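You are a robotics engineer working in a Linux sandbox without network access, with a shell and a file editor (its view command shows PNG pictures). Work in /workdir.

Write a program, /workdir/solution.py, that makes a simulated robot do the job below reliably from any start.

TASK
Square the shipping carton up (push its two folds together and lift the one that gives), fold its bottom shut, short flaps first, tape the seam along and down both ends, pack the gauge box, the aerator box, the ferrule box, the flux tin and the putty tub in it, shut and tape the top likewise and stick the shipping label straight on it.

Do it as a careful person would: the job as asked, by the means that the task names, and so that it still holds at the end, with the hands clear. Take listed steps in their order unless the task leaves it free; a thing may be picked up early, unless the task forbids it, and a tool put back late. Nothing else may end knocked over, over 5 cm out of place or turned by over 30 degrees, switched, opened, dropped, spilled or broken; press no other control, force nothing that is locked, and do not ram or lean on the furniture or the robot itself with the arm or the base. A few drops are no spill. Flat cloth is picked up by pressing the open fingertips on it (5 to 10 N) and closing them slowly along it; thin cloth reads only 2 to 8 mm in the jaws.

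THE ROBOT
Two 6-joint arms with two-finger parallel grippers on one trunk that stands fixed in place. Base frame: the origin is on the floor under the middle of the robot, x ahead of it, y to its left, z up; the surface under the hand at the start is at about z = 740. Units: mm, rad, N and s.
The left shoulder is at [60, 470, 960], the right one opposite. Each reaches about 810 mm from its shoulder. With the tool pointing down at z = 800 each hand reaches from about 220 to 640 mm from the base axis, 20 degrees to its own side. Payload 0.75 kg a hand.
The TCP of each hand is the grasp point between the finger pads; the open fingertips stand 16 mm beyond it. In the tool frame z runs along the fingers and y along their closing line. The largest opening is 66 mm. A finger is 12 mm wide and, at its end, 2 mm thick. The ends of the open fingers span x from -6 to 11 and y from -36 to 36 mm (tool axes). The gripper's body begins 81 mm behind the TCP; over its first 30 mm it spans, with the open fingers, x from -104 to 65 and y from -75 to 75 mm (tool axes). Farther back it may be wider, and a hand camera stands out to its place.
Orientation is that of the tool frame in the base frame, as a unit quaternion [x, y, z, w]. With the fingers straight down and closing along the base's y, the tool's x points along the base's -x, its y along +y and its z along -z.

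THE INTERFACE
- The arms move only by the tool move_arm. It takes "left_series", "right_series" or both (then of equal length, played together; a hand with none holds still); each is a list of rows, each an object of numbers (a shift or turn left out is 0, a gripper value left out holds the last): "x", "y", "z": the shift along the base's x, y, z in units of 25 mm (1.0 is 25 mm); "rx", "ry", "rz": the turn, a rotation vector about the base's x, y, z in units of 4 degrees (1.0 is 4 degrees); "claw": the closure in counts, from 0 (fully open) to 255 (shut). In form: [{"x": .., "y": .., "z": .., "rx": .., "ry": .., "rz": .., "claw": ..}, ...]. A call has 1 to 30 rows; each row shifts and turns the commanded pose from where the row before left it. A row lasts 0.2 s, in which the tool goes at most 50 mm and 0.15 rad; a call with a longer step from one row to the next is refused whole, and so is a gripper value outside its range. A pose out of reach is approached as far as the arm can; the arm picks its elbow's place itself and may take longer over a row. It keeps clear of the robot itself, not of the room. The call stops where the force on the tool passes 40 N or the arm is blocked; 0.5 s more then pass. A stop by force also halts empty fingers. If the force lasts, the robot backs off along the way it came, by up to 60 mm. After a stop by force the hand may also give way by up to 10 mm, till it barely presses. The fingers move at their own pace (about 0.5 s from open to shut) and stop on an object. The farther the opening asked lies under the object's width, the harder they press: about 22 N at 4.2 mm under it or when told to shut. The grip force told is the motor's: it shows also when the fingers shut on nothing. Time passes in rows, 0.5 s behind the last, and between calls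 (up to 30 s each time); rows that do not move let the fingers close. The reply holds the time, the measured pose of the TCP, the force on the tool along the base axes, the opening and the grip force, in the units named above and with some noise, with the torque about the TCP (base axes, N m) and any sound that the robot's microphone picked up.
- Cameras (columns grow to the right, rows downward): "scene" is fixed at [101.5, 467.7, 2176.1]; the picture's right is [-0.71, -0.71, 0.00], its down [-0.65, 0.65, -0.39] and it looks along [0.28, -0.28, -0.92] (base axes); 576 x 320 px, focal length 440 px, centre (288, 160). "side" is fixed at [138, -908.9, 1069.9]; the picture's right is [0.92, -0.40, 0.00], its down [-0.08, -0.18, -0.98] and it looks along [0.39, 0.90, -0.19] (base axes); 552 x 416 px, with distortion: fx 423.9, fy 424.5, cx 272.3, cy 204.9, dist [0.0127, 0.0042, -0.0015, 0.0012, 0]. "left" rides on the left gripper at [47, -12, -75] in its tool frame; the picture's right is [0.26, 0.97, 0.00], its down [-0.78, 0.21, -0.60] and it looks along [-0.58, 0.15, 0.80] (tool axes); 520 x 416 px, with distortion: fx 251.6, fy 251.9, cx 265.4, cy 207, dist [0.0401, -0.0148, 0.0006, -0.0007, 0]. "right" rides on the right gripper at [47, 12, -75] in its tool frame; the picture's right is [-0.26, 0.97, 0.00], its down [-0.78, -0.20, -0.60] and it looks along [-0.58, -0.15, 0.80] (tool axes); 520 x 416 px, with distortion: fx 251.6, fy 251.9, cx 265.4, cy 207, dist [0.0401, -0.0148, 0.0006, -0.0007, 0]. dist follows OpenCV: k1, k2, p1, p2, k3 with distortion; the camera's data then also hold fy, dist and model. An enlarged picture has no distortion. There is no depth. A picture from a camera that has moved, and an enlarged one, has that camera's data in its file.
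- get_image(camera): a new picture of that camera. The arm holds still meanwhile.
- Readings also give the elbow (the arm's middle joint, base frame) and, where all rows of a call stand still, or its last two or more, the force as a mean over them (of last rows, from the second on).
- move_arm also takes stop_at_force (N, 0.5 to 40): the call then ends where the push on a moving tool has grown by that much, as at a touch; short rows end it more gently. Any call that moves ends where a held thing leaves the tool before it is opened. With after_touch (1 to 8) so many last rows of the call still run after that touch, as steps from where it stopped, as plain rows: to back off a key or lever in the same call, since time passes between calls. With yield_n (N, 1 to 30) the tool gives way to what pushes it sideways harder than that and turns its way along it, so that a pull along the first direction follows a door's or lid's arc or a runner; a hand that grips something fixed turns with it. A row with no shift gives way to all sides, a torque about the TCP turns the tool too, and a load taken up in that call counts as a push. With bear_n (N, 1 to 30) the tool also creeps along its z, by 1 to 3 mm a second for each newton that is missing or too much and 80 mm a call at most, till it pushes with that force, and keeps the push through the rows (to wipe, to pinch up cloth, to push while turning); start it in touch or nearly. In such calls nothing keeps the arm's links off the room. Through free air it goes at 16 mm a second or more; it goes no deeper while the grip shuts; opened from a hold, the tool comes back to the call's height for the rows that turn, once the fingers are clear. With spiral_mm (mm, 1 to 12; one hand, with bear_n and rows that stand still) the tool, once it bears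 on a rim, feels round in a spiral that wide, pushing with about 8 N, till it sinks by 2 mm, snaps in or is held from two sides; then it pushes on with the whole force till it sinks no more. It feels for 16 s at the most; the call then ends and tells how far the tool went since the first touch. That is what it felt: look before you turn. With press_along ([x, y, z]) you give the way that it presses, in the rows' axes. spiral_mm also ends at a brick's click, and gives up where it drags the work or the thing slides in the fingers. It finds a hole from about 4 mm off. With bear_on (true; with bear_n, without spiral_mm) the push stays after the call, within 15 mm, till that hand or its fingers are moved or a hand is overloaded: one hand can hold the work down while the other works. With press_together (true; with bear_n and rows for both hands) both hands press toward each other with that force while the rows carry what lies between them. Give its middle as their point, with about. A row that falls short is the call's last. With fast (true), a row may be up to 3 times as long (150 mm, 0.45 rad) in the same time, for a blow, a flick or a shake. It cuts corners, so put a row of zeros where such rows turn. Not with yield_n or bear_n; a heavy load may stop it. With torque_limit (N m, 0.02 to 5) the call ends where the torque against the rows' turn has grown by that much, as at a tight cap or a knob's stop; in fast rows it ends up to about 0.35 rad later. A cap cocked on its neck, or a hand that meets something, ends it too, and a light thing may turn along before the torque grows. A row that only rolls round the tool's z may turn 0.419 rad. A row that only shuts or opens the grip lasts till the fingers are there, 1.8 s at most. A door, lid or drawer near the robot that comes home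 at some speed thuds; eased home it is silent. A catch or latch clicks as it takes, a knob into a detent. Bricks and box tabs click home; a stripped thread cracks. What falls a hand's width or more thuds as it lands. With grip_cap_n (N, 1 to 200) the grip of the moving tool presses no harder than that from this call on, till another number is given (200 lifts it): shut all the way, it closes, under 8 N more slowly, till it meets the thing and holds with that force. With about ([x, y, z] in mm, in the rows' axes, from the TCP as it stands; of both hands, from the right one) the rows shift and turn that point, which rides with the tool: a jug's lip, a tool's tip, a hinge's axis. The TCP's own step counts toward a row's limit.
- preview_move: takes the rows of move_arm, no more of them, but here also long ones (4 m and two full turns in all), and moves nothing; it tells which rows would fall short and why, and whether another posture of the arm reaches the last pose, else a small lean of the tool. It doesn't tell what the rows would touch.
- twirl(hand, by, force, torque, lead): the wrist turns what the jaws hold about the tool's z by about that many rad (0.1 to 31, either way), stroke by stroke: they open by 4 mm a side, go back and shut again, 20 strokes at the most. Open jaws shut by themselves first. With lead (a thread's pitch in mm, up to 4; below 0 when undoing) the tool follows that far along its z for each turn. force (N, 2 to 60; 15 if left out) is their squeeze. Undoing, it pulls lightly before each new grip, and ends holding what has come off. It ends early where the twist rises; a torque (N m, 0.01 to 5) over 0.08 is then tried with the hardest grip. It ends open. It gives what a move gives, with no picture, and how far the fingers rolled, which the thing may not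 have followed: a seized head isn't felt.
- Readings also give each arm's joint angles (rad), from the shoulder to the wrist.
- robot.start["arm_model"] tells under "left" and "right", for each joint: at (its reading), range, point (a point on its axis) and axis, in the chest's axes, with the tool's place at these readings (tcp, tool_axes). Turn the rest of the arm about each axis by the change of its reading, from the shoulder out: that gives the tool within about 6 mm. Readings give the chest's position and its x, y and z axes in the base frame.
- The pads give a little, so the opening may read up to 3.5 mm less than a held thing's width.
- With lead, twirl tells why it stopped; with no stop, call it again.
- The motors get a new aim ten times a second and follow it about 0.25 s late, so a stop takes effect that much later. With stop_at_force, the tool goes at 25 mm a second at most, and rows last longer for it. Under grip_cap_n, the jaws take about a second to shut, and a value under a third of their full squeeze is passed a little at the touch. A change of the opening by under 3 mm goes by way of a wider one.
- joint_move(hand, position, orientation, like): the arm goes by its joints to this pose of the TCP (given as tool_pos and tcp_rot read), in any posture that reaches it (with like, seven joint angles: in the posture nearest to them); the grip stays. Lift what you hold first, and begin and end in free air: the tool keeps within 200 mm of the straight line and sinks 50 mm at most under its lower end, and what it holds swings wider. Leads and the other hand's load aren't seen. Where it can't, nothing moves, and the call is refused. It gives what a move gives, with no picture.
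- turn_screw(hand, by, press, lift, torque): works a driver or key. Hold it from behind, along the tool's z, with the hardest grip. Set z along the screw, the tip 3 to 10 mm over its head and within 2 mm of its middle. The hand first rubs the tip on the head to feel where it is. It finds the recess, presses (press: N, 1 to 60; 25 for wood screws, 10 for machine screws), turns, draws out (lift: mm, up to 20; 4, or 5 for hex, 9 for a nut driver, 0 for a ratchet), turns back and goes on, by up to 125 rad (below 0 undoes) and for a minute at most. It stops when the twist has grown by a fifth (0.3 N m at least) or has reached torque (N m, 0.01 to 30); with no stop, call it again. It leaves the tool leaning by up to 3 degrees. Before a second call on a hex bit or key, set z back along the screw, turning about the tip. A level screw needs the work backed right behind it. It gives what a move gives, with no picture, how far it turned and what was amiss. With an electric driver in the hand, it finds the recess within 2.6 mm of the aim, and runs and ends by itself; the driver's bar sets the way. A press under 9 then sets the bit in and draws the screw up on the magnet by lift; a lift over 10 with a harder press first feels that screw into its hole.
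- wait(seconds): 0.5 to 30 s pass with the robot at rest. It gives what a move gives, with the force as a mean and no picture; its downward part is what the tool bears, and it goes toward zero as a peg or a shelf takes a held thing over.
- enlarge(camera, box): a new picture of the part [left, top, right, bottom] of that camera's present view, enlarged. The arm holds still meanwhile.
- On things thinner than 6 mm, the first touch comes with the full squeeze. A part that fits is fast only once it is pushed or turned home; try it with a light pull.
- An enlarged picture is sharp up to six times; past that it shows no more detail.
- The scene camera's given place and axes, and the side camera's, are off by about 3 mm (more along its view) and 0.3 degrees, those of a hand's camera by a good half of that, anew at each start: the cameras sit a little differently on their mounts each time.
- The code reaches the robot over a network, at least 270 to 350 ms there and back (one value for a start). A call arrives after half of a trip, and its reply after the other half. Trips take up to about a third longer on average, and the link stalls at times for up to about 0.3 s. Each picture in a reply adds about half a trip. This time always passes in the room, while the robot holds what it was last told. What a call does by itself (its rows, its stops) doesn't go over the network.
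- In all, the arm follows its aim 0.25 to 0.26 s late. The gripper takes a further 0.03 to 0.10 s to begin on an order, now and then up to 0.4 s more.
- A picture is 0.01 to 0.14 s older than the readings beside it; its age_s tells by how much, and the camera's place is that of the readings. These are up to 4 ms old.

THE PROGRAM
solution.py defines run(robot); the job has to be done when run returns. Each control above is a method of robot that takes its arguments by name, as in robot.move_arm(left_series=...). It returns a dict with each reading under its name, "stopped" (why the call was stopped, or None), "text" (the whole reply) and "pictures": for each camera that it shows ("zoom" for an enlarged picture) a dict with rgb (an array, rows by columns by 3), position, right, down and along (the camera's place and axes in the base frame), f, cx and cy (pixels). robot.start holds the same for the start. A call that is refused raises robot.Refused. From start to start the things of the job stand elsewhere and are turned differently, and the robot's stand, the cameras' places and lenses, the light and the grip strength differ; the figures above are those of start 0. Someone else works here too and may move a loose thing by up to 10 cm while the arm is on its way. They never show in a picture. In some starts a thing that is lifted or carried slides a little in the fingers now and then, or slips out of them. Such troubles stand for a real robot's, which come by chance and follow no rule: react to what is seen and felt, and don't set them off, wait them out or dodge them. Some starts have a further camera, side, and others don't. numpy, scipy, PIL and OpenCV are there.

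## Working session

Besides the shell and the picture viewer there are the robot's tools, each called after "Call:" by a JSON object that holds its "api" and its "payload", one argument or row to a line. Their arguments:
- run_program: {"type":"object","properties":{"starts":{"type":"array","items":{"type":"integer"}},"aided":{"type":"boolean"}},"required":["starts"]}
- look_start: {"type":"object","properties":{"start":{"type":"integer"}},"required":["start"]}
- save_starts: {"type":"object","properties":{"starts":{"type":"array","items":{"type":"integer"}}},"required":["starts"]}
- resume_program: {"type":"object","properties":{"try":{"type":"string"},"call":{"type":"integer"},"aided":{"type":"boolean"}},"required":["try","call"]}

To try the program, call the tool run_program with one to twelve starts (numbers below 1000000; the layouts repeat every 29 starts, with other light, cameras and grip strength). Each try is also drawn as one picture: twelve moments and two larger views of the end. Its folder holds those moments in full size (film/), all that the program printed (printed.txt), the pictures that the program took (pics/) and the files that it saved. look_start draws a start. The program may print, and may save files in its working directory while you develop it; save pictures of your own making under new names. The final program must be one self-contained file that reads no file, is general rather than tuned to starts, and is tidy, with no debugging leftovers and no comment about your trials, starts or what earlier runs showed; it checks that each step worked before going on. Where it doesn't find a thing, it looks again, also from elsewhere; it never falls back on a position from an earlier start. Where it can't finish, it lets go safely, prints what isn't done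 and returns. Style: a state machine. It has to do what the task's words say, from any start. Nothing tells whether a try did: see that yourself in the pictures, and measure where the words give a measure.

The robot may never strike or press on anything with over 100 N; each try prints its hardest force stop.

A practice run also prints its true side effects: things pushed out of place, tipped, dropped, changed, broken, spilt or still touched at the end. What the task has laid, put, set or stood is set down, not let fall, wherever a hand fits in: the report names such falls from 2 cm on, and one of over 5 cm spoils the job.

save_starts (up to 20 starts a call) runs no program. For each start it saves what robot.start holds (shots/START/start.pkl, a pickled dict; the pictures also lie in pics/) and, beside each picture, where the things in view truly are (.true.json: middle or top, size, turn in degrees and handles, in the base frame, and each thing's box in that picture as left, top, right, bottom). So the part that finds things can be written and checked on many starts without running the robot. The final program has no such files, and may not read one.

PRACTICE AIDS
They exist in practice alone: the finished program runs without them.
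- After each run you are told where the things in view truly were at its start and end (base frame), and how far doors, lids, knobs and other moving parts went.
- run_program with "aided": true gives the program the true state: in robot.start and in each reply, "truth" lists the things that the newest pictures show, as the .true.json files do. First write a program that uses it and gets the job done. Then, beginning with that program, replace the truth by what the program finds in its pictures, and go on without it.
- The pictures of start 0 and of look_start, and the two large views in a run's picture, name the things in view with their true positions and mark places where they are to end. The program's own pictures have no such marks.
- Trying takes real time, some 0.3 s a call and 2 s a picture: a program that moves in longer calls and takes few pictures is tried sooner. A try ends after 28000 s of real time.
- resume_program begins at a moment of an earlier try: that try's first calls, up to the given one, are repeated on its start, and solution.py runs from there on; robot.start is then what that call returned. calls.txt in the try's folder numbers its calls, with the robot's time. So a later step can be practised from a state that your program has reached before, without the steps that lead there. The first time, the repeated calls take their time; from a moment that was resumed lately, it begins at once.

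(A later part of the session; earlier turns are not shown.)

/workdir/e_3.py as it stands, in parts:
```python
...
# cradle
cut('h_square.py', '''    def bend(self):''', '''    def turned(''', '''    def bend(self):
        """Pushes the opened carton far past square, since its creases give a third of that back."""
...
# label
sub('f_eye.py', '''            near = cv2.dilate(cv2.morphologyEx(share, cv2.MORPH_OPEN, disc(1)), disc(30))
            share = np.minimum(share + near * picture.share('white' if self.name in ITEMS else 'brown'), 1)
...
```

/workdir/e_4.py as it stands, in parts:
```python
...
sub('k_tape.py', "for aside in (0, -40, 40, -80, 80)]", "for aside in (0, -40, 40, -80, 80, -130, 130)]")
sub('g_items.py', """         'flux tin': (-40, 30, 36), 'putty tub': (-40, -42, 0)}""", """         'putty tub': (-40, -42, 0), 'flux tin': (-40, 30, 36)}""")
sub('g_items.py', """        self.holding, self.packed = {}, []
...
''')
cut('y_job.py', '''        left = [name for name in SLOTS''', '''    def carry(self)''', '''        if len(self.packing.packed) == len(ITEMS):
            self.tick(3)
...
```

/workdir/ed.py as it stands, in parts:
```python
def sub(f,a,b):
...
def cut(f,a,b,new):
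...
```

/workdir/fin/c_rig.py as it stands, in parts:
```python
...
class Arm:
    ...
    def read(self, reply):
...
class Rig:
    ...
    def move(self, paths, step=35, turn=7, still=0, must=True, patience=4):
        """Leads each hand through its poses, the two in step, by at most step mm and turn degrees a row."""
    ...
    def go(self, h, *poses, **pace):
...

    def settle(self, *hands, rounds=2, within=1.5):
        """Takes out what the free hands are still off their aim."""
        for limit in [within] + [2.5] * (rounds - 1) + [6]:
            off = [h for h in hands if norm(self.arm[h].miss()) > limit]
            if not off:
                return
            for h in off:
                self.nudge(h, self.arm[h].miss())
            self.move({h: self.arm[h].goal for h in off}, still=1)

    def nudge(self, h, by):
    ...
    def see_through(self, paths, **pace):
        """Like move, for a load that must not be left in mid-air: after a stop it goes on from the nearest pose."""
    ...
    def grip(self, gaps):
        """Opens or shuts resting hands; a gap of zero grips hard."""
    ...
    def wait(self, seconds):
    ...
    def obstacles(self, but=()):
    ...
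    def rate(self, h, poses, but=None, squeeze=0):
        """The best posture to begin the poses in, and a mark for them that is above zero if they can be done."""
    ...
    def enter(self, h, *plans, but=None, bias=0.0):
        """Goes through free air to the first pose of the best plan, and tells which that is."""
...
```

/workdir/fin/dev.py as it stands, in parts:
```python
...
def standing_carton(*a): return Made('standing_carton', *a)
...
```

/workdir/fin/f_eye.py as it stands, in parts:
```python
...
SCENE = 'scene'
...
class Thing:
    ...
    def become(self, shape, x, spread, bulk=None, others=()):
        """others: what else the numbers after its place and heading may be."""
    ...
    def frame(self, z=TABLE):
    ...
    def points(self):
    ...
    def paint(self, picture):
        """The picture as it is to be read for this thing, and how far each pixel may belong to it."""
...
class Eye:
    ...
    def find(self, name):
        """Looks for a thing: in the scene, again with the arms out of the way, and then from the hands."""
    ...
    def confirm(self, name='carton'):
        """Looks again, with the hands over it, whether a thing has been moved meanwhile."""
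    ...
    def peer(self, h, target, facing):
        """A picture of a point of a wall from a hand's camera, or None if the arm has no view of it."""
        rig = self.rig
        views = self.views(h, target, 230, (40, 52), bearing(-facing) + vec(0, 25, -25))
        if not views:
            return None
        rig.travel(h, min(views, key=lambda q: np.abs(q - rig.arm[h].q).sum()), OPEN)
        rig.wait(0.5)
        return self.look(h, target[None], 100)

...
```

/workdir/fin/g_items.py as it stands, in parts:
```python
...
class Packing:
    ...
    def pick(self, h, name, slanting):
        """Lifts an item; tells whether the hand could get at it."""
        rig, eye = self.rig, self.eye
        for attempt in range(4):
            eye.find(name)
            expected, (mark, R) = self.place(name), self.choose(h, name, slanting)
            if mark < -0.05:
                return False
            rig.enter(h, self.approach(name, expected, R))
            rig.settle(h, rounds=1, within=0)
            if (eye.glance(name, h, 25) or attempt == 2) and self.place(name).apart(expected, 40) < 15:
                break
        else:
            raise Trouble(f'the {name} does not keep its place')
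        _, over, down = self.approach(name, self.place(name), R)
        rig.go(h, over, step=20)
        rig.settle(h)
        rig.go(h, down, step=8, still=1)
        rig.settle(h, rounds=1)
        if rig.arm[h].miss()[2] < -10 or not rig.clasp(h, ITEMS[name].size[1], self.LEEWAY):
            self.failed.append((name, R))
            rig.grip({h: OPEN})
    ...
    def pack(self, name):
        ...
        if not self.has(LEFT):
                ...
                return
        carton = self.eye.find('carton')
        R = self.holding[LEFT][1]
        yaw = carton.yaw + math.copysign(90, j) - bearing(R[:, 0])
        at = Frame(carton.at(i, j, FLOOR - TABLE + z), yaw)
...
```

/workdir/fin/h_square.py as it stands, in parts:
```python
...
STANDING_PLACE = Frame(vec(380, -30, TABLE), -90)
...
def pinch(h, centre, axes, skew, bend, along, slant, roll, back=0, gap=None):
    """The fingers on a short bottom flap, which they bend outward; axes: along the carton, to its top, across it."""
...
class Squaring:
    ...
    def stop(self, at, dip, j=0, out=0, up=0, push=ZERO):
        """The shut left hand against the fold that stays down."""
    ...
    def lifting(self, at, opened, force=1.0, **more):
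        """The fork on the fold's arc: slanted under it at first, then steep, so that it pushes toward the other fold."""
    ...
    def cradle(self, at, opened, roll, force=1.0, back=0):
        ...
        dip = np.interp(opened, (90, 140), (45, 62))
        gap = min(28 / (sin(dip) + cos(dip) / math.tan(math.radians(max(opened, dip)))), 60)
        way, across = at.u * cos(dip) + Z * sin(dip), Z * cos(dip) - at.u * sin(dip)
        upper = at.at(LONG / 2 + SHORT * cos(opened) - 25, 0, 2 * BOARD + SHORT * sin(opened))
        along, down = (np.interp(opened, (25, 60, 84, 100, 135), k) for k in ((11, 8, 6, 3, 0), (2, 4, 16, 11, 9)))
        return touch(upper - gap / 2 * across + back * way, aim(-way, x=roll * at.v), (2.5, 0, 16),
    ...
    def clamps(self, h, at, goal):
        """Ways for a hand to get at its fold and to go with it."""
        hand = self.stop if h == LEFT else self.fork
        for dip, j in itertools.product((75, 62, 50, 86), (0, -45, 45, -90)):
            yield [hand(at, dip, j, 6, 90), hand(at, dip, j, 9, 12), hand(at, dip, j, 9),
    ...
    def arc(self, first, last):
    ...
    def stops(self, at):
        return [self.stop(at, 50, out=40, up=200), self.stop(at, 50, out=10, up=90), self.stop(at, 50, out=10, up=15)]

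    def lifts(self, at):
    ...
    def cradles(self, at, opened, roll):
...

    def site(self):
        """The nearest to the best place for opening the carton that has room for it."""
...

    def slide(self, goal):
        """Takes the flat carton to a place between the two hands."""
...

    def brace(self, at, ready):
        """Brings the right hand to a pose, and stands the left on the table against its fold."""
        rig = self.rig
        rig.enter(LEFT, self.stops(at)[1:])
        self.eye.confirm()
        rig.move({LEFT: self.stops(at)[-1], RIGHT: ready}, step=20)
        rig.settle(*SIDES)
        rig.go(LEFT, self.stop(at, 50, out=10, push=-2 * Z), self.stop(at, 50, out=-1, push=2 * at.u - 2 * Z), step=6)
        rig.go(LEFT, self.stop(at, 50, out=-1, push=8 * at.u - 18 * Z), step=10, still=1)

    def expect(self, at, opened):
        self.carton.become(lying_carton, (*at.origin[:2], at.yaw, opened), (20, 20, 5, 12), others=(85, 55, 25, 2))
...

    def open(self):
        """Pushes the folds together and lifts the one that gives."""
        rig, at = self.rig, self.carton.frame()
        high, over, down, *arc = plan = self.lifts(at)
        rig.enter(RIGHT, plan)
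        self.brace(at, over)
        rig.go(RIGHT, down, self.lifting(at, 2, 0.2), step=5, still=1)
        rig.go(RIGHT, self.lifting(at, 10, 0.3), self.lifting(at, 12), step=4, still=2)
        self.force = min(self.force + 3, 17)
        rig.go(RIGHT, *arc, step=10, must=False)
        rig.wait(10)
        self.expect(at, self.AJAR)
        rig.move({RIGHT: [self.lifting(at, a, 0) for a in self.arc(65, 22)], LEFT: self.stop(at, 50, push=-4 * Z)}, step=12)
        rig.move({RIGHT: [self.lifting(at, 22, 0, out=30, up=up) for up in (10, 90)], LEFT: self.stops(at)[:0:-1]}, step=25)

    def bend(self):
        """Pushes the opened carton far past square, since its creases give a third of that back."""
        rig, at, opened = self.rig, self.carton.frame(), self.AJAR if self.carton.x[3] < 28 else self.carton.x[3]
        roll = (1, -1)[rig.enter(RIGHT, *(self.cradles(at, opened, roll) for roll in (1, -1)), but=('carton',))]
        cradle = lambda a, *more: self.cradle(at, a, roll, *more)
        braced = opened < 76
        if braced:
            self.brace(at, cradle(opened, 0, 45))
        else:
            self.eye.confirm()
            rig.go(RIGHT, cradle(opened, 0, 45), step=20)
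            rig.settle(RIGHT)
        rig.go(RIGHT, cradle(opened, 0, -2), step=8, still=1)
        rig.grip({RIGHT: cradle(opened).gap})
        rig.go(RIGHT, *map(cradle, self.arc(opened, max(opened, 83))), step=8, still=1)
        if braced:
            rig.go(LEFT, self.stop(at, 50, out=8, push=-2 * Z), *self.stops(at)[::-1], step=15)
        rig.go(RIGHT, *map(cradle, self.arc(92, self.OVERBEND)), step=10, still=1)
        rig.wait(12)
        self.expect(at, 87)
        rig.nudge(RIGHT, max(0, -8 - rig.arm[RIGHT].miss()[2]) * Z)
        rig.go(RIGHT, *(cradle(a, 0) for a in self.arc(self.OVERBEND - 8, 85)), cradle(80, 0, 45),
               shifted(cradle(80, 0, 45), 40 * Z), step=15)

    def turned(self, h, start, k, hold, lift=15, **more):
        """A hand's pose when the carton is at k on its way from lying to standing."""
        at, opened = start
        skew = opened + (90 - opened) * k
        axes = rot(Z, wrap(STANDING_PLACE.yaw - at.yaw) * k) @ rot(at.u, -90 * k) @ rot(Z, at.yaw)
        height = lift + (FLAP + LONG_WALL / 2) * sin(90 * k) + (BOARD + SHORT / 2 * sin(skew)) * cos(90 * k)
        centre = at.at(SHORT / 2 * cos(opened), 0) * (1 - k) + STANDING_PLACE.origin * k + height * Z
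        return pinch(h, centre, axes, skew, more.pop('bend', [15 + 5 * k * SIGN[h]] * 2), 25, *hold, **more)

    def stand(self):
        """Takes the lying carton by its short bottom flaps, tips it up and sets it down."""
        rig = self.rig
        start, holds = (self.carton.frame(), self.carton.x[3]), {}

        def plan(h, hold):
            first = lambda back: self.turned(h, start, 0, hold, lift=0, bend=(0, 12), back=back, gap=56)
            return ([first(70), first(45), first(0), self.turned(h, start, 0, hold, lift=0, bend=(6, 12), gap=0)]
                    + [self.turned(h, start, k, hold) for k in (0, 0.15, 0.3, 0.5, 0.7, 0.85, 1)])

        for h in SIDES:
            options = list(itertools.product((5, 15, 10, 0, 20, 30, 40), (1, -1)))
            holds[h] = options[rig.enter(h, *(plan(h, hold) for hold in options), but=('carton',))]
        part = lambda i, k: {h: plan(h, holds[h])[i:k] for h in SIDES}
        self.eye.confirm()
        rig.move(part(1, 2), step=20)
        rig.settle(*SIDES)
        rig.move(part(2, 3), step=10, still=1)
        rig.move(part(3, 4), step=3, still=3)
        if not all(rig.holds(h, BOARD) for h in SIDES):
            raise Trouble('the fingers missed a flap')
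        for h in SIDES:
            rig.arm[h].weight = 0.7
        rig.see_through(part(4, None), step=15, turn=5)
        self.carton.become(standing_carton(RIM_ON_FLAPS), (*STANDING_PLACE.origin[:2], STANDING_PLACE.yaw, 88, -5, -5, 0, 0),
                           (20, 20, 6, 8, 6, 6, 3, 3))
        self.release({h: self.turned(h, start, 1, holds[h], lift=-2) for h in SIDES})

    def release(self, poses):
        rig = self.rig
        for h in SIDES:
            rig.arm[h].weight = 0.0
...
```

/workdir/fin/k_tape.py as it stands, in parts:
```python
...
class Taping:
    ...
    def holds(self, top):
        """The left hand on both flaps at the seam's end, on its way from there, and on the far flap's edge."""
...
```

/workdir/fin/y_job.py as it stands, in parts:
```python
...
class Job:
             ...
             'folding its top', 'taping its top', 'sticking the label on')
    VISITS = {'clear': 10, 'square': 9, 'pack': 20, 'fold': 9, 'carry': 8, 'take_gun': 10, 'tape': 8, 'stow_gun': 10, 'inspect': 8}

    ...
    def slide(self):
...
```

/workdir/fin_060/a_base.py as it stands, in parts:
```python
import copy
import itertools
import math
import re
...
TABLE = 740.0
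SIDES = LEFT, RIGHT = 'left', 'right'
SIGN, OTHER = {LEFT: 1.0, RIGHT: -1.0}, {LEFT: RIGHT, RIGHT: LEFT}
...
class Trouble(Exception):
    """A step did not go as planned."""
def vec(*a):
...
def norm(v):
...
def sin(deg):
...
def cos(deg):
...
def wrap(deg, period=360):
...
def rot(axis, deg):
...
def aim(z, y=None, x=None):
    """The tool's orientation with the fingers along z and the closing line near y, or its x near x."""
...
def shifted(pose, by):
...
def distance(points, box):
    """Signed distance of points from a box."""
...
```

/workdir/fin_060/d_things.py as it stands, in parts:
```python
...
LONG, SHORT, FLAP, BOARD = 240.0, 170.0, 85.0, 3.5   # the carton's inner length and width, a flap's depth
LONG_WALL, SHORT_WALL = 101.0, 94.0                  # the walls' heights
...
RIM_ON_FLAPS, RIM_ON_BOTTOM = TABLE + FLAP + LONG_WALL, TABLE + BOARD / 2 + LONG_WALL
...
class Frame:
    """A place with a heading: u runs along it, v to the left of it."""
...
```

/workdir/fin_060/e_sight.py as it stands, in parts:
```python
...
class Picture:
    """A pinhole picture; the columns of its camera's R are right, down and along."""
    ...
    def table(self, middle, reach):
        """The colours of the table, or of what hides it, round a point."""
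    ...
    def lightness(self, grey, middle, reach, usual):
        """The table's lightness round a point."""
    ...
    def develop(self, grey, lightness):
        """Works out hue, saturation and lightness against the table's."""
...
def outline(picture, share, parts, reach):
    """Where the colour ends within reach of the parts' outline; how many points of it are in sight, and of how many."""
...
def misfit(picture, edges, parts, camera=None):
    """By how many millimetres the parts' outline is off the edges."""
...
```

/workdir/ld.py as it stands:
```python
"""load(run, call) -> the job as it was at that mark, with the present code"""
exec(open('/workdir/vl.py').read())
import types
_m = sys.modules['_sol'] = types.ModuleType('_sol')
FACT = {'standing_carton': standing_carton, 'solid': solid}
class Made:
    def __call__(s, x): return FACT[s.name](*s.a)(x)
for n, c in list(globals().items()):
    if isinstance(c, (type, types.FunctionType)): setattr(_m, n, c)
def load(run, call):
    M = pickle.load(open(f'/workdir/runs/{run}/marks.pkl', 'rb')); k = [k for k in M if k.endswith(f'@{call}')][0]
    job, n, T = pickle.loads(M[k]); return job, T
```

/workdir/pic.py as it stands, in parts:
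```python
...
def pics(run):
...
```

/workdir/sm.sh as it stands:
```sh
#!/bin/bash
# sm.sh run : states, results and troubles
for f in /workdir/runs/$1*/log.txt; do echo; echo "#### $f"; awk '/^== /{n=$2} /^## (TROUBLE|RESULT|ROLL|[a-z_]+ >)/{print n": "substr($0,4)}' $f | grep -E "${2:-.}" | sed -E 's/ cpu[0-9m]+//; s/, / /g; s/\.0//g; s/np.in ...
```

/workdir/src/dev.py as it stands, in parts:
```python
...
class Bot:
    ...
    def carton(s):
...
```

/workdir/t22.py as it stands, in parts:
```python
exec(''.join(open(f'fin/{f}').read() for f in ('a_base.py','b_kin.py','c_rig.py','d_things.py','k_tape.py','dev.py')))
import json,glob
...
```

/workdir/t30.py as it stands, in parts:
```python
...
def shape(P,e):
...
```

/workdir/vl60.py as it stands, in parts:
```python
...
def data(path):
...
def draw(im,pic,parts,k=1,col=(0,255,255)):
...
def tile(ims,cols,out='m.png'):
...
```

```bash
cd /workdir; cp -r fin fin_061; cat > e1.py <<'E'
from ed import *
f='h_square.py'
sub(f,"""        gap = min(28 / (sin(dip) + cos(dip) / math.tan(math.radians(max(opened, dip)))), 60)
""","""        gap = min(28 / (sin(dip) + cos(dip) / math.tan(math.radians(max(opened, dip)))) + np.interp(opened, (65, 86), (0, 12)), 60)
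""")
sub(f,"((11, 8, 6, 3, 0), (2, 4, 16, 11, 9))","((11, 8, 6, 3, 0), (2, 4, 20, 16, 10))")
sub(f,"""        hand = self.stop if h == LEFT else self.fork
""","""        hand = self.stop if h == LEFT else functools.partial(self.fork, opened=max(self.carton.x[3] - 2, 2))
""")
sub('a_base.py',"import copy\n","import copy\nimport functools\n")
sub(f,"[self.stop(at, 50, out=40, up=200), self.stop(at, 50, out=10, up=90), self.stop(at, 50, out=10, up=15)]","[self.stop(at, 50, out=out, up=up) for out, up in ((45, 200), (10, 90), (10, 15))]")
cut(f,"    def site(self):","    def slide(self, goal):",'''    def suits(self, at, spare=2):
        """Whether there is room at a place to open the carton, and the hands can do all that it takes."""
        mark = lambda h, plan: self.rig.rate(h, plan, ('carton', 'table'))[0]
        rim = at.origin + np.array([[i, j, 8] for i in range(-125, 301, 25) for j in (-137, -68, 0, 68, 137)]) @ rot(Z, at.yaw).T
        return (min(distance(rim, box).min() for box in self.rig.obstacles(('carton', 'table', 'trunk'))) > spare
                and mark(LEFT, [*self.stops(at), self.stop(at, 50, out=10)]) > spare / 200 - 0.03
                and mark(RIGHT, self.lifts(at)) > spare / 200 - 0.03
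                and max(mark(RIGHT, self.cradles(at, self.AJAR, roll)) for roll in (1, -1)) > spare / 200 - 0.03)

    def site(self):
        """The nearest to the best place for opening the carton and standing it up that has room for it."""
        now = self.carton.frame()
        cost = lambda at: abs(at.origin[0] - 480) + 0.3 * abs(at.origin[1] + 40) + 3 * abs(at.yaw + 90) - 25 * (at is now)
        sites = [Frame(vec(x, y, TABLE), yaw) for x in range(495, 400, -15) for y in range(-70, 111, 30)
                 for yaw in (-90, -97, -83, -104, -76)]
        for at in sorted([now] + sites, key=cost):
            if self.suits(at, 4 if at is now else 10) and self.tipping(at, 92)[0] > 0:
                return at
        if self.suits(now):
            return now
        raise Trouble('there is no room to open the carton')

''')
cut(f,"    def brace(self, at, ready):","    def expect(self, at, opened):",'''    def brace(self, at, ready):
        """Brings the right hand to a pose and stands the left just outside its fold; tells where that will stop the carton."""
        rig = self.rig
        rig.enter(LEFT, self.stops(at)[1:])
        self.eye.confirm()
        rig.move({LEFT: self.stops(at)[-1], RIGHT: ready}, step=20)
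        rig.settle(*SIDES)
        rig.go(LEFT, self.stop(at, 50, out=9, push=-9 * Z), self.stop(at, 50, out=9, push=7 * at.u - 18 * Z), step=7, still=1)
        return Frame(at.at(-7, 0), at.yaw)

''')
cut(f,"    def open(self):","    def turned(self",'''    def open(self):
        """Pushes the folds together and lifts the one that gives."""
        rig, at = self.rig, self.carton.frame()
        plan = self.lifts(at)
        rig.enter(RIGHT, plan)
        home = self.brace(at, plan[1])
        rig.go(RIGHT, plan[2], self.lifting(home, 2, 0.2), step=5, still=1)
        rig.go(RIGHT, self.lifting(home, 10, 0.3), self.lifting(home, 12), step=4, still=2)
        self.force = min(self.force + 3, 17)
        rig.go(RIGHT, *self.lifts(home)[3:], step=10, must=False)
        rig.wait(10)
        self.expect(home, self.AJAR)
        rig.move({RIGHT: [self.lifting(home, a, 0) for a in self.arc(65, 22)], LEFT: self.stop(at, 50, out=9, push=-4 * Z)}, step=12)
        rig.move({RIGHT: [self.lifting(home, 22, 0, out=30, up=up) for up in (10, 90)], LEFT: self.stops(at)[:0:-1]}, step=25)

    def bend(self):
        """Pushes the opened carton far past square, since its creases give a third of that back."""
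        rig, at, opened = self.rig, self.carton.frame(), self.AJAR if self.carton.x[3] < 28 else self.carton.x[3]
        roll = (1, -1)[rig.enter(RIGHT, *(self.cradles(at, opened, roll) for roll in (1, -1)), but=('carton',))]
        ready, home, braced = self.cradle(at, opened, roll, 0, 45), at, opened < 76
        cradle = lambda a, *more: self.cradle(home, a, roll, *more)

        def let_back(first, last):
            rig.nudge(RIGHT, max(0, -8 - rig.arm[RIGHT].miss()[2]) * Z)
            rig.go(RIGHT, *(cradle(a, 0) for a in self.arc(first, last)), cradle(last - 5, 0, 45),
                   shifted(cradle(last - 5, 0, 45), 40 * Z), step=15)

        if braced:
            home = self.brace(at, ready)
        else:
            self.eye.confirm()
            rig.go(RIGHT, ready, step=20)
            rig.settle(RIGHT)
        rig.go(RIGHT, self.cradle(at, opened, roll, 0, -2), step=8, still=1)
        rig.grip({RIGHT: cradle(opened).gap})
        self.expect(home, 87)
        rig.go(RIGHT, *map(cradle, self.arc(opened, max(opened, 86))), step=8, still=1)
        if rig.arm[RIGHT].miss() @ at.u < -22:
            let_back(70, 28)
            raise Trouble('the carton does not open')
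        away = [self.stop(at, 50, out=24, up=20), self.stop(at, 50, out=42, up=60), self.stops(at)[0]]
        rig.move({RIGHT: [cradle(95), cradle(100)], **({LEFT: away} if braced else {})}, step=14)
        if rig.arm[RIGHT].miss()[2] > 14:
            raise Trouble('the carton has slipped from under the fingers')
        rig.go(RIGHT, *map(cradle, self.arc(108, self.OVERBEND)), step=10, still=1)
        rig.wait(12)
        let_back(self.OVERBEND - 8, 85)

''')
cut(f,"    def turned(self","    def release(self",'''    def turned(self, h, start, k, hold, lift=15, **more):
        """A hand's pose when the carton is at k on its way from lying to standing."""
        at, opened = start
        skew = opened + (90 - opened) * k
        axes = rot(Z, wrap(STANDING_PLACE.yaw - at.yaw) * k) @ rot(at.u, -90 * k) @ rot(Z, at.yaw)
        height = lift + (FLAP + LONG_WALL / 2) * sin(90 * k) + (BOARD + SHORT / 2 * sin(skew)) * cos(90 * k)
        centre = at.at(SHORT / 2 * cos(opened), 0) * (1 - k) + STANDING_PLACE.origin * k + height * Z
        return pinch(h, centre, axes, skew, more.pop('bend', [15 + 5 * k * SIGN[h]] * 2), 25, *hold, **more)

    def tipping(self, at, opened):
        """The mark of the best way to stand the carton up, where it lies or after shifting it, and each hand's poses for that."""
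        def plan(h, via, hold):
            first = lambda back: self.turned(h, (at, opened), 0, hold, lift=0, bend=(0, 12), back=back, gap=56)
            return ([first(70), first(45), first(0), self.turned(h, (at, opened), 0, hold, lift=0, bend=(6, 12), gap=0),
                     self.turned(h, (at, opened), 0, hold)]
                    + [self.turned(h, (via, opened), k, hold) for k in (0, 0.15, 0.3, 0.5, 0.7, 0.85, 1)]
                    + [self.turned(h, (via, opened), 1, hold, lift=-2)])

        best = -9, None
        for via in (at, Frame(at.origin, -90), Frame(vec(455, -40, TABLE), -90)):
            found = {}
            for h in SIDES:
                plans = [plan(h, via, hold) for hold in itertools.product((5, 15, 10, 0, 20, 25, 30, 40), (1, -1))]
                found[h] = max(((self.rig.rate(h, poses, ('carton',))[0], poses) for poses in plans), key=lambda entry: entry[0])
            best = max(best, (min(found[h][0] for h in SIDES), {h: found[h][1] for h in SIDES}), key=lambda entry: entry[0])
            if best[0] > 0.08:
                break
        return best

    def stand(self):
        """Takes the lying carton by its short bottom flaps, tips it up and sets it down."""
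        rig, plans = self.rig, self.tipping(self.carton.frame(), self.carton.x[3])[1]
        part = lambda i, k: {h: plans[h][i:k] for h in SIDES}
        for h in SIDES:
            rig.enter(h, plans[h], but=('carton',))
        self.eye.confirm()
        rig.move(part(1, 2), step=20)
        rig.settle(*SIDES)
        rig.move(part(2, 3), step=10, still=1)
        rig.move(part(3, 4), step=3, still=3)
        if not all(rig.holds(h, BOARD) for h in SIDES):
            raise Trouble('the fingers missed a flap')
        for h in SIDES:
            rig.arm[h].weight = 0.7
        rig.see_through(part(4, -1), step=15, turn=5)
        self.carton.become(standing_carton(RIM_ON_FLAPS), (*STANDING_PLACE.origin[:2], STANDING_PLACE.yaw, 88, -5, -5, 0, 0),
                           (20, 20, 6, 8, 6, 6, 3, 3))
        self.release(part(-1, None))

''')
f='y_job.py'
sub(f,"""        self.eye.find('carton')
        if self.carton.x[3] < 15:
""","""        at = self.eye.find('carton')
        if self.carton.x[3] < 50 and not self.squaring.suits(at, -4):
            return 'clear'
        if self.carton.x[3] < 15:
""")
sub(f,"VISITS = {'clear': 10, 'square': 9,","VISITS = {'clear': 10, 'slide': 9, 'square': 10,")
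f='c_rig.py'
sub(f,"""    def settle(self, *hands, rounds=2, within=1.5):
        \"\"\"Takes out what the free hands are still off their aim.\"\"\"
        for limit in [within] + [2.5] * (rounds - 1) + [6]:
            off = [h for h in hands if norm(self.arm[h].miss()) > limit]
            if not off:
                return
            for h in off:
                self.nudge(h, self.arm[h].miss())
""","""    def settle(self, *hands, rounds=2):
        \"\"\"Takes out what the free hands are still off their aim, but for the part that is likely to be friction.\"\"\"
        for limit in [2] + [4] * (rounds - 1) + [7]:
            off = [h for h in hands if norm(self.arm[h].miss()) > limit]
            if not off:
                return
            for h in off:
                miss = self.arm[h].miss()
                self.nudge(h, miss - 0.35 * np.clip(miss, -4, 4))
""")
sub('f_eye.py',"rig.settle(h, rounds=1, within=0)","rig.wait(0.5)")
sub('g_items.py',"            rig.settle(h, rounds=1, within=0)\n","            rig.settle(h, rounds=1)\n            rig.wait(0.5)\n")
E
cat ed.py; python3 e1.py; grep -n "within=" fin/*.py; cat fin/k_tape.py fin/l_label.py
```

```text
def sub(f,a,b):
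    f='/workdir/fin/'+f; s=open(f).read(); assert s.count(a)==1,(f,a,s.count(a)); open(f,'w').write(s.replace(a,b))
def cut(f,a,b,new):
    f='/workdir/fin/'+f; s=open(f).read(); i=s.index(a); j=s.index(b,i) if b else len(s); open(f,'w').write(s[:i]+new+s[j:])
fin/l_label.py:34:            rig.settle(RIGHT, rounds=1, within=0)

# ---------------------------------------------------------------- taping

class Taping:
    """The right hand runs the gun up one end, along the seam and down the other; the left holds the carton."""

    DIP, GRIP = 48, 40   # the fingers' slant to the handle, and their place on it

    def __init__(self, rig, eye):
        self.rig, self.eye, self.arm = rig, eye, rig.arm[RIGHT]
        self.home = None      # where the gun lay
        self.in_hand = None   # its axes in the tool's

    def grasps(self, gun, along):
        """Ways down to the handle and up again; some are curved or a little askew, to spare the wrist."""
        R = aim(gun.u * cos(self.DIP) - Z * sin(self.DIP), x=gun.u)
        grasps = [Pose(gun.at(along, 0, -2), rot(Z, askew) @ R, ZERO, OPEN) for askew in (0, 7, -7)]
        return [[shifted(grasp, 180 * Z + aside * gun.v), shifted(grasp, 75 * Z + 0.4 * aside * gun.v),
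                 shifted(grasp, 45 * Z), grasp] for grasp in grasps for aside in (0, -40, 40, -80, 80)]

    def take(self):
        rig, thing = self.rig, self.eye.things['gun']
        for _ in range(4):
            gun = self.eye.find('gun')
            plans = self.grasps(Frame(level(gun.origin, GUN_LEVEL), gun.yaw), self.GRIP)
            i = rig.enter(RIGHT, *plans, but=('gun', 'table', 'trunk'), bias=0.01)
            rig.go(RIGHT, plans[i][1], step=20, still=2)
            if self.eye.glance('gun', RIGHT, 25) and thing.frame().apart(gun) < 25:
                break
        else:
            raise Trouble('the tape gun does not keep its place')
        seen = thing.frame(GUN_LEVEL)
        self.home = self.home or seen
        high, low, over, grasp = self.grasps(seen, self.GRIP)[i]
        rig.go(RIGHT, over, step=15)
        rig.settle(RIGHT)
        rig.go(RIGHT, grasp, step=10)
        rig.settle(RIGHT)
        if not rig.clasp(RIGHT, 22):
            rig.grip({RIGHT: OPEN})
            rig.go(RIGHT, over, high)
            raise Trouble('the fingers missed the handle of the tape gun')
        rig.room.pop('gun', None)
        self.arm.weight, self.arm.held, self.in_hand = 2.5, (np.array([[100, 0, 100, 60]]),), np.eye(3)
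        rig.go(RIGHT, *[pose._replace(gap=None) for pose in (over, low, high)], step=15, still=3)
        self.measure()

    def has_gun(self):
        if self.in_hand is not None and not 15 < self.arm.width < 42:
            self.in_hand = None
            self.arm.let_go()
        return self.in_hand is not None

    def measure(self):
        """Finds how the gun sits in the fingers."""
        if not self.has_gun():
            raise Trouble('the tape gun has left the fingers')
        axes = aim(X * cos(self.DIP) - Z * sin(self.DIP), x=X).T
        self.arm.point, self.in_hand = self.eye.held_gun(axes, vec(self.GRIP, 0, -2))
        self.arm.held = (np.column_stack([self.arm.point + GUN_BALLS[:, :3] @ self.in_hand.T, GUN_BALLS[:, 3]]),)

    def put_back(self):
        rig = self.rig
        self.measure()
        along = float((-self.arm.point @ self.in_hand + ROLLER)[0])
        plans = [[pose._replace(gap=None) for pose in plan] for plan in self.grasps(self.home, along)]
        self.arm.point = TIP
        high, low, over, grasp = plans[rig.enter(RIGHT, *plans, but=('table', 'trunk'), bias=0.01)]
        rig.go(RIGHT, low, over, step=15)
        rig.settle(RIGHT)
        self.arm.weight = 0.0
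        rig.go(RIGHT, shifted(grasp, 1 * Z), step=6, still=1)
        rig.grip({RIGHT: OPEN})
        self.arm.let_go()
        self.in_hand, self.eye.things['gun'].x[:] = None, (*self.home.origin[:2], self.home.yaw)
        self.eye.enter_up('gun')
        rig.go(RIGHT, over, low, high, step=20)

    def roller(self, top, s, z, slant, along=0.0, down=0.0):
        """The pose with the roller s along the stroke and z over the carton's top, pushing as given."""
        nose = rot(top.v, slant) @ -Z
        R = np.column_stack([nose, np.cross(-top.v, nose), -top.v]) @ self.in_hand.T
        return touch(top.at(-s, 0, z), R, self.arm.point, -along * top.u - down * Z)

    def roll(self, top, steps):
        """Goes through the steps and makes up after each for what the roller is off along the free axes."""
        for free, *step in steps:
            self.rig.go(RIGHT, self.roller(top, *step), step=5, turn=3)
            miss = rot(Z, -top.yaw) @ self.arm.miss()
            self.rig.nudge(RIGHT, 0.7 * rot(Z, top.yaw) @ (miss * [axis in free for axis in 'uvz']))

    def holds(self, top):
        """The left hand on both flaps at the seam's end, on its way from there, and on the far flap's edge."""
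        seam = touch(top.at(-85, 0), lean(top.u, 45), (9, 0, 16), -14 * Z, OPEN)
        aside = touch(top.at(-15, 66), lean(heading(top.yaw - 55), 50) @ rot(Z, -90), TIP, -16 * Z, 0)
        return seam, [shifted(seam, 30 * Z), shifted(aside, 45 * Z - 30 * top.u), shifted(aside, 20 * Z)], aside

    def hold(self, top):
        rig = self.rig
        seam, between, aside = self.holds(top)
        rig.enter(LEFT, [shifted(seam, 100 * Z), seam, *between, aside])
        self.eye.confirm()
        rig.go(LEFT, shifted(seam, 70 * Z))
        rig.settle(LEFT)
        rig.go(LEFT, shifted(seam, 27 * Z)._replace(push=-4 * Z), seam, step=8, still=1)

    def stroke(self, top):
        rig = self.rig
        rig.enter(RIGHT, [self.roller(top, *k) for k in ((-165, 50, -25), (-165, -30, -15), (-150, -44, -3),
                                                         (-116, 12, -17), (146, 10, -50), (132, -42, -58))])
        self.measure()
        rig.go(RIGHT, self.roller(top, -165, -30, -15), self.roller(top, -150, -44, -3), step=15)
        rig.settle(RIGHT, rounds=3)
        self.roll(top, [('vz', -130, -40, -3, 4), ('vz', -130, -28, -5, 4), ('vz', -130, -10, -9, 4),
                        ('vz', -129, 6, -14, 3), ('v', -121, 13, -16, 2, 1), ('v', -104, 12, -17, 2, 5),
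                        ('uv', -80, 12, -18, 2, 7), ('uv', -50, 12, -20, 2, 7), ('uv', -25, 12, -22, 2, 7)])
        _, between, aside = self.holds(top)
        rig.go(LEFT, *between, step=15)
        rig.settle(LEFT)
        rig.go(LEFT, aside, step=8, still=1)
        self.roll(top, [('uv', 20, 12, -28, 2, 7), ('uv', 65, 12, -34, 2, 7), ('uv', 105, 12, -40, 2, 7),
                        ('uv', 130, 12, -45, 2, 7), ('v', 146, 3, -52, 1, 4), ('v', 132, -3, -58, -3, 3),
                        ('v', 132, -18, -58, -4, 3), ('v', 132, -32, -58, -4, 3)])
        self.roll(top, [('uvz', 175, -45, -50), ('uvz', 190, 0, -45)])
        rig.go(RIGHT, self.roller(top, 150, 70, -30), step=15)
        rig.go(RIGHT, shifted(self.roller(top, 60, 90, -30), -120 * top.v))
        rig.go(LEFT, shifted(aside, 40 * Z), shifted(aside, 120 * Z + 80 * top.v), step=20)

    def covered(self, picture, start, way, across, length):
        """For every 2 mm along a line of the carton, whether its middle is darker and more saturated than the card beside it."""
        points = start + np.arange(1, length, 2)[:, None, None] * way + vec(-52, -42, -8, 8, 42, 52)[:, None] * across
        saturation = picture.sample(picture.saturation, picture.pixel(points))
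        return saturation[:, 2:4].min(1) > np.median(saturation[:, [0, 1, 4, 5]]) + 0.1

    def inspect(self, top):
        """The share of the seam that is taped, and how much of the first 40 mm down each end that a hand has a view of."""
        picture = self.eye.look(SCENE, self.eye.things['carton'].points(), 30)
        share, ends = self.covered(picture, top.at(6 - LONG / 2, 0), top.u, top.v, LONG - 12).mean(), []
        for h, end in ((LEFT, -1), (RIGHT, 1)):
            edge = top.at(end * (LONG / 2 + BOARD), 0, -BOARD)
            picture = self.eye.peer(h, edge - 30 * Z, end * top.u)
            if picture:
                ends.append(2 * self.covered(picture, edge, -Z, top.v, 40).sum())
            self.eye.rest(h)
        return share, ends


# ---------------------------------------------------------------- the label

class Labelling:
    """The right hand takes the label by its free end, lays it on the near flap and rubs it down."""

    ACROSS = -40   # from the seam to the label's middle

    def __init__(self, rig, eye):
        self.rig, self.eye, self.arm = rig, eye, rig.arm[RIGHT]
        self.roll = None

    def hand(self, frame, dip, roll):
        return lean(frame.u, dip) @ rot(Z, roll)

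    def picks(self, label, roll):
        pinch = touch(label.at(-37, 0, 2), self.hand(label, 33, roll), gap=40)
        return [shifted(pinch, 70 * Z - 70 * label.u), shifted(pinch, 4 * Z - 35 * label.u), pinch,
                shifted(pinch, 15 * Z - 10 * label.u), shifted(pinch, 100 * Z - 100 * label.u)]

    def lays(self, top, roll):
        R = self.hand(top, 30, roll)
        arc = [touch(top.at(55 - 89 * cos(a), self.ACROSS, 89 * sin(a)), R) for a in (55, 45, 35, 25, 15, 6)]
        return [shifted(arc[0], 50 * Z), shifted(arc[0], 20 * Z), *arc]

    def take(self, top):
        rig, thing = self.rig, self.eye.things['label']
        for _ in range(4):
            self.eye.find('label')
            label = thing.frame(TABLE + FEEDER[2])
            self.roll = max((90, -90), key=lambda k: min(rig.rate(RIGHT, self.picks(label, k), ('label',))[0],
                                                         rig.rate(RIGHT, self.lays(top, k))[0]))
            rig.enter(RIGHT, self.picks(label, self.roll))
            rig.settle(RIGHT, rounds=1, within=0)
            if self.eye.glance('label', RIGHT, 25) and thing.frame(label.origin[2]).apart(label) < 25:
                break
        else:
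            raise Trouble('the label does not keep its place')
        _, before, pinch, up, away = self.picks(thing.frame(label.origin[2]), self.roll)
        rig.go(RIGHT, before, step=15)
        rig.settle(RIGHT)
        rig.go(RIGHT, pinch, step=8)
        rig.settle(RIGHT)
        rig.grip({RIGHT: 0})
        self.arm.held = (np.array([[0, 0, 50, 40]]),)
        rig.go(RIGHT, up._replace(gap=None), step=4, must=False)
        rig.go(RIGHT, away._replace(gap=None), step=10, must=False)
        if self.eye.glance('label', SCENE, 20):
            self.arm.let_go()
            raise Trouble('the label has stayed on its feeder')

    def put_back(self):
        _, before, pinch, up, away = self.picks(self.eye.things['label'].frame(TABLE + FEEDER[2]), self.roll)
        self.rig.enter(RIGHT, [shifted(pinch, 90 * Z)._replace(gap=None)])
        self.rig.go(RIGHT, shifted(pinch, 4 * Z)._replace(gap=None), step=8)
        self.arm.let_go()
        self.rig.go(RIGHT, pinch, before, away, step=8)

    def lay(self, top):
        rig = self.rig
        high, over, *arc = self.lays(top, self.roll)
        rig.enter(RIGHT, [high, over, *arc])
        self.eye.confirm()
        rig.go(RIGHT, over, step=15)
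        rig.settle(RIGHT, rounds=3)
        rig.follow({RIGHT: arc}, step=5)
        self.arm.let_go()
        rig.go(RIGHT, shifted(arc[-1], 5 * Z)._replace(gap=12), still=2)
        rig.go(RIGHT, shifted(arc[-1], 5 * Z - 40 * top.u), shifted(arc[-1], 60 * Z - 50 * top.u), step=4)

    def rub(self, top):
        """Presses the label down with both fingertips, from the end that was laid first."""
        rig = self.rig
        dab = lambda R, i, up, force=0: touch(top.at(i, self.ACROSS, up), R, (4, 0, 16), -force * Z, 40)
        options = [lean(top.u, 60), lean(top.v, 60)]
        R = options[rig.enter(RIGHT, *([dab(R, 44, 50), dab(R, 44, 0), dab(R, -48, 0)] for R in options), bias=0.1)]
        rig.go(RIGHT, dab(R, 44, 20), step=15)
        rig.settle(RIGHT, rounds=1)
        for i in (44, 20, -2, -24, -48):
            rig.go(RIGHT, dab(R, i, 14), dab(R, i, 0), dab(R, i, 0, 8), dab(R, i, 0, 8), dab(R, i, 0, 8), dab(R, i, 14), step=6)
        rig.shift(RIGHT, 60 * Z)

    def askew(self, top):
        """By how many degrees the label on the carton is off its seam, or None if it is not seen there."""
        thing = self.eye.things['label']
        thing.become(solid(LABEL, top.origin[2]), (*top.at(0, self.ACROSS)[:2], top.yaw), thing.spread)
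        return wrap(thing.x[2] - top.yaw, 90) if self.eye.glance('label', SCENE, 50) else None
```

```bash
cd /workdir; python3 - <<'E'
from ed import *
sub('l_label.py',"            rig.settle(RIGHT, rounds=1, within=0)\n","            rig.settle(RIGHT, rounds=1)\n            rig.wait(0.5)\n")
E
(python3 dry2.py $(seq 0 14) | grep -v JUMP > dryA.txt &) ; ./sm.sh 061_start8 | grep -A8 "splay >" | cut -c1-200 | head -12; n=$(./sm.sh 061_start8 | grep "no longer" | head -1 | cut -d: -f1); awk -v a=$((n-32)) -v b=$((n+8)) '/^== /{n=$2} n>=a && n<=b' runs/061_start8/log.txt | grep -E '^(== [0-9]+ enl|## )' | sed -E 's/ +/ /g' | cut -c1-170
```

```text
390: splay > splay 03:18 [388 52 0 92 0 -1 -52 -52] bb=90 bt=-60 fb=90 ft=-59 lb=90 lw=88 rb=90 [[398 -42 792] -179 90]
394: splay > pack 03:18 [387 52 1 92 0 -1 -60 -61] bb=90 bt=-60 fb=90 ft=-59 lb=90 lw=88 rb=90 [[398 -42 792] -179 90]
417: pack > pack 03:19 [387 52 1 92 0 -1 -61 -61] bb=90 bt=-60 fb=90 ft=-59 lb=90 lw=88 rb=90 [[398 -42 792] -179 90]
438: pack > pack 03:20 [387 52 1 92 0 -1 -60 -61] bb=90 bt=-60 fb=90 ft=-59 lb=90 lw=88 rb=90 [[398 -42 792] -179 90]
456: TROUBLE pack the carton is no longer where it was bb=90 bt=-60 fb=90 ft=-59 lb=90 lw=88 rb=90 [[398 -42 792] -179 90]
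490: TROUBLE pack the carton is nowhere to be seen bb=90 bt=-60 fb=90 ft=-59 lb=90 lw=88 rb=90 rt=1 [[398 -42 792] -179 90]
522: TROUBLE pack the carton is nowhere to be seen bb=90 bt=-60 fb=90 ft=-59 lb=90 lw=88 rb=90 rt=1 [[399 -42 792] -179 90]
554: TROUBLE pack the carton is nowhere to be seen bb=90 bt=-60 fb=90 ft=-59 lb=90 lw=88 rb=90 rt=1 [[399 -42 792] -179 90]
586: TROUBLE pack the carton is nowhere to be seen bb=90 bt=-60 fb=90 ft=-59 lb=90 lw=88 rb=90 rt=1 [[399 -42 792] -179 90]
619: TROUBLE pack the carton is nowhere to be seen bb=90 bt=-60 fb=90 ft=-59 lb=90 lw=88 rb=90 rt=1 [[399 -42 792] -179 90]
== 429 enlarge scene
## fit [387.3 51.8 0.7 91.9 0.4 -0.6 -60.2 -61.1] match 0.67 seen 1.00
## fit [392. -20.5 0.9 96.2 -2. -2.5 5.2 0. ] match 0.36 seen 0.99
## fit [404.6 13.3 27.1 87.9 59.6 95.1 1.5 0. ] match 0.04 seen 1.00
## fit [416. 14.7 27.5 81.2 90. 89.9 25. 25.3] match 0.06 seen 1.00
## fit [386. 47.6 0.6 92.7 90. 90. -52.7 -24.2] match 0.36 seen 0.99
## fit [419.9 16.8 27.2 81.8 80. 84.5 56.3 55.8] match 0.06 seen 1.00
## spot carton True [387.3 51.8 0.7 91.9 0.4 -0.6 -60.2 -61.1] true [398.0, -42.0, 792.0] -179.0 bb=90 bt=-60 fb=90 ft=-59 lb=90 lw=88 rb=90 
== 431 enlarge scene
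## fit [387.1 52.1 0.8 91.8 0.7 -0.3 -60.1 -59.6] match 0.51 seen 0.95
## fit [392.3 -29.3 0.7 97. -1.6 -2. 11.2 0. ] match 0.59 seen 0.72
## fit [386.5 3.8 0.4 95.1 61.1 98.7 -11.1 0. ] match 0.30 seen 0.78
## fit [392. -29.5 0.7 96.8 90. 88.2 27.3 25. ] match 0.46 seen 0.75
## fit [383.9 37.8 0.4 94.3 90. 91.1 -39.9 -24.4] match 0.33 seen 0.86
## fit [391.9 -29.7 0.7 96.4 79.5 86.1 55.3 54. ] match 0.47 seen 0.76
## spot carton False [387.3 51.8 0.7 91.9 0.4 -0.6 -60.2 -61.1] true [398.0, -42.0, 792.0] -179.0 bb=90 bt=-60 fb=90 ft=-59 lb=90 lw=88 rb=90 
## pack > pack cpu3m178 03:20 [387, 52, 1, 92, 0, -1, -60, -61] bb=90 bt=-60 fb=90 ft=-59 lb=90 lw=88 rb=90 [[398.0, -42.0, 792.0], -179.0, 90]
## MARK pack@439
== 440 enlarge scene
## fit [515.5 347.8 95.3] match 1.00 seen 0.97
## spot ferrule box True [515.5 347.8 95.3] true [521.0, 340.0, 754.0] 96.0 
== 441 enlarge scene
## fit [515.5 347.8 95.3] match 1.00 seen 0.99
## spot ferrule box True [515.5 347.8 95.3] true [521.0, 340.0, 754.0] 96.0 
== 445 enlarge left
## fit [514.8 346.9 95.6] match 0.97 seen 0.86
## spot ferrule box True [514.8 346.9 95.6] true [521.0, 340.0, 754.0] 96.0 
== 453 enlarge scene
## fit [387.3 51.7 0.7 91.9 0.7 -0.6 -59.9 -61.4] match 0.68 seen 1.00
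## fit [394.8 -3.3 0.8 92.1 -2. 2.5 -6.2 0. ] match 0.23 seen 1.00
## fit [421.6 9.6 20.5 72.4 60.1 81.8 -3.7 -0.6] match 0.21 seen 0.98
## fit [424. 4.8 23.1 73.8 79.3 88.5 25. 25.9] match 0.13 seen 0.99
## fit [386.1 48.1 0.6 92.6 90. 90. -53.5 -23.3] match 0.37 seen 0.99
## fit [423.4 4.9 26.2 81.4 70.7 84.2 54.1 52.1] match 0.06 seen 0.99
## spot carton True [387.3 51.7 0.7 91.9 0.7 -0.6 -59.9 -61.4] true [398.0, -42.0, 792.0] -179.0 bb=90 bt=-60 fb=90 ft=-59 lb=90 lw=88 rb=90 
== 456 enlarge scene
## fit [387.1 51.9 0.9 91.6 1. -0.4 -59.5 -59.9] match 0.58 seen 0.94
## fit [392.3 -29.4 0.8 96.9 -1.6 -0.5 11.3 0. ] match 0.60 seen 0.72
## fit [387.5 -2.6 0.5 95. 60.4 98.4 -6.5 0. ] match 0.31 seen 0.74
## fit [392.2 -29.6 0.6 97. 90. 86.9 26.3 25. ] match 0.49 seen 0.71
## fit [385.7 45.5 0.5 92.9 90. 89.7 -49. -23.1] match 0.39 seen 0.87
## fit [392.1 -29.7 0.7 96.6 80. 92.7 53.8 54. ] match 0.52 seen 0.72
## spot carton True [392.3 -29.4 0.8 96.9 -1.6 -0.5 11.3 0. ] true [398.0, -42.0, 792.0] -179.0 bb=90 bt=-60 fb=90 ft=-59 lb=90 lw=88 rb=90 
## TROUBLE pack the carton is no longer where it was bb=90 bt=-60 fb=90 ft=-59 lb=90 lw=88 rb=90 [[398.0, -42.0, 792.0], -179.0, 90]
== 457 enlarge side
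## bb=90 bt=-60 fb=90 ft=-59 lb=90 lw=88 rb=90 [[398.0, -42.0, 792.0], -179.0, 90]
## MARK pack@459
== 460 enlarge scene
## fit [392.6 -29.9 0.7 96.7 -1.5 -1.3 11.4 0. ] match 0.58 seen 0.76
## fit [387.1 -7.9 0.7 92.6 4.8 -2.6 -3.1 0. ] match 0.34 seen 0.73
## fit [386.9 1.9 0.7 93.2 60. 92.9 -9.9 0. ] match 0.32 seen 0.81
## fit [392.2 -29.8 0.7 96.5 90. 89.2 26.7 25. ] match 0.47 seen 0.78
## fit [386.5 48.6 0.5 92.7 90. 90. -54.4 -24.7] match 0.46 seen 0.86
## fit [392.3 -30. 0.7 96.3 80. 88.7 53.1 54. ] match 0.50 seen 0.78
## spot carton False [392.3 -29.4 0.8 96.9 -1.6 -0.5 11.3 0. ] true [398.0, -42.0, 792.0] -179.0 bb=90 bt=-60 fb=90 ft=-59 lb=90 lw=88 rb=90 
== 461 enlarge scene
## fit [392.5 -29.5 0.7 97.2 -1.5 -1.3 11.3 0. ] match 0.58 seen 0.72
## fit [389.5 2.6 0.5 98. -1.8 -0.2 -10.5 0. ] match 0.34 seen 0.87
## fit [385.2 14.2 0.5 94. 59.9 95.4 -18.7 0. ] match 0.32 seen 0.84
## fit [391.6 -29.4 0.6 96.6 90.5 88.6 27.9 25. ] match 0.47 seen 0.74
## fit [386.1 46.7 0.5 92.8 90. 90. -50.6 -22.8] match 0.39 seen 0.86
## fit [391.5 -29.6 0.6 96.5 80. 86.7 54.9 54. ] match 0.50 seen 0.74
## spot carton False [392.3 -29.4 0.8 96.9 -1.6 -0.5 11.3 0. ] true [398.0, -42.0, 792.0] -179.0 bb=90 bt=-60 fb=90 ft=-59 lb=90 lw=88 rb=90 
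== 463 enlarge scene
## fit [399.3 -28.4 0.7 91.7 -3.2 5.9 11.4 0. ] match 0.54 seen 0.67
## fit [397.7 -28.3 0.7 93. -3.1 4.3 11.2 0. ] match 0.50 seen 0.69
## fit [387.2 5.1 0.4 95.4 61.8 99.6 -11.9 0. ] match 0.22 seen 0.68
## fit [398.6 -28.5 0.7 91.3 90.7 72.9 30.3 24.9] match 0.49 seen 0.67
## fit [383.2 48.1 0.5 94.9 90.8 90. -52.5 -29.6] match 0.34 seen 0.79
## fit [402.8 -28.6 0.7 88. 75. 87.8 56.5 46.5] match 0.53 seen 0.66
## spot carton False [392.3 -29.4 0.8 96.9 -1.6 -0.5 11.3 0. ] true [398.0, -42.0, 792.0] -179.0 bb=90 bt=-60 fb=90 ft=-59 lb=90 lw=88 rb=90 
```

```bash
cd /workdir; cat > t2.py <<'E'
exec(open('ld.py').read())
from pic import pics
job,T=load('061_start8',439); eye=job.eye; th=job.carton
P={n:f for n,c,f in pics('061_start8')}
ims=[]
for n in (429,456):
    p=Picture(data(P[n])); pts=th.points(); grey,usual=eye.table[SCENE]
    p.develop(grey,min(max(p.lightness(grey,pts.mean(0),250,usual),.7*usual),1.15*usual))
    im=p.rgb.copy(); draw(im,p,th.shape(th.x)); ims+= [im,th.paint(p)[1]*.8+.2*p.dark]
tile(ims,2)
E
python3 t2.py
```

```text
(no output)
```

View /workdir/m.png

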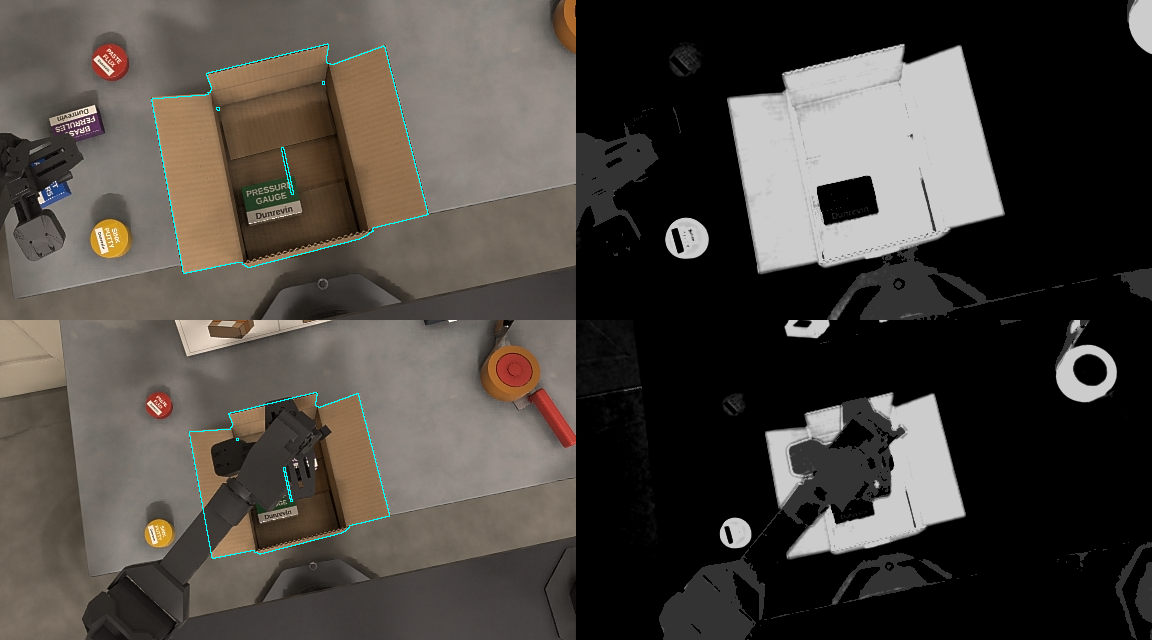

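```bash
cd /workdir; cat > t2.py <<'E'
exec(open('ld.py').read())
from pic import pics
job,T=load('061_start8',439); eye=job.eye; th=job.carton
P={n:f for n,c,f in pics('061_start8')}
ims=[]
for n in (429,):
    p=Picture(data(P[n])); pts=th.points(); grey,usual=eye.table[SCENE]
    p.develop(grey,min(max(p.lightness(grey,pts.mean(0),250,usual),.7*usual),1.15*usual))
    share=th.paint(p)[1]; e,vis,whole=outline(p,share,th.shape(th.x),3); m=misfit(p,e,th.shape(th.x)); print(len(m),vis,whole,(abs(m)<2).sum())
    im=cv2.resize(p.rgb,None,fx=2,fy=2,interpolation=cv2.INTER_CUBIC)
    for q,k in zip(e.pixel,m): cv2.circle(im,tuple((q*2+.5).round().astype(int)),1,(0,255,0) if abs(k)<2 else (255,0,0),-1)
    ims+=[im]
tile(ims,1)
E
python3 t2.py
```

```text
304 444 446 295
```

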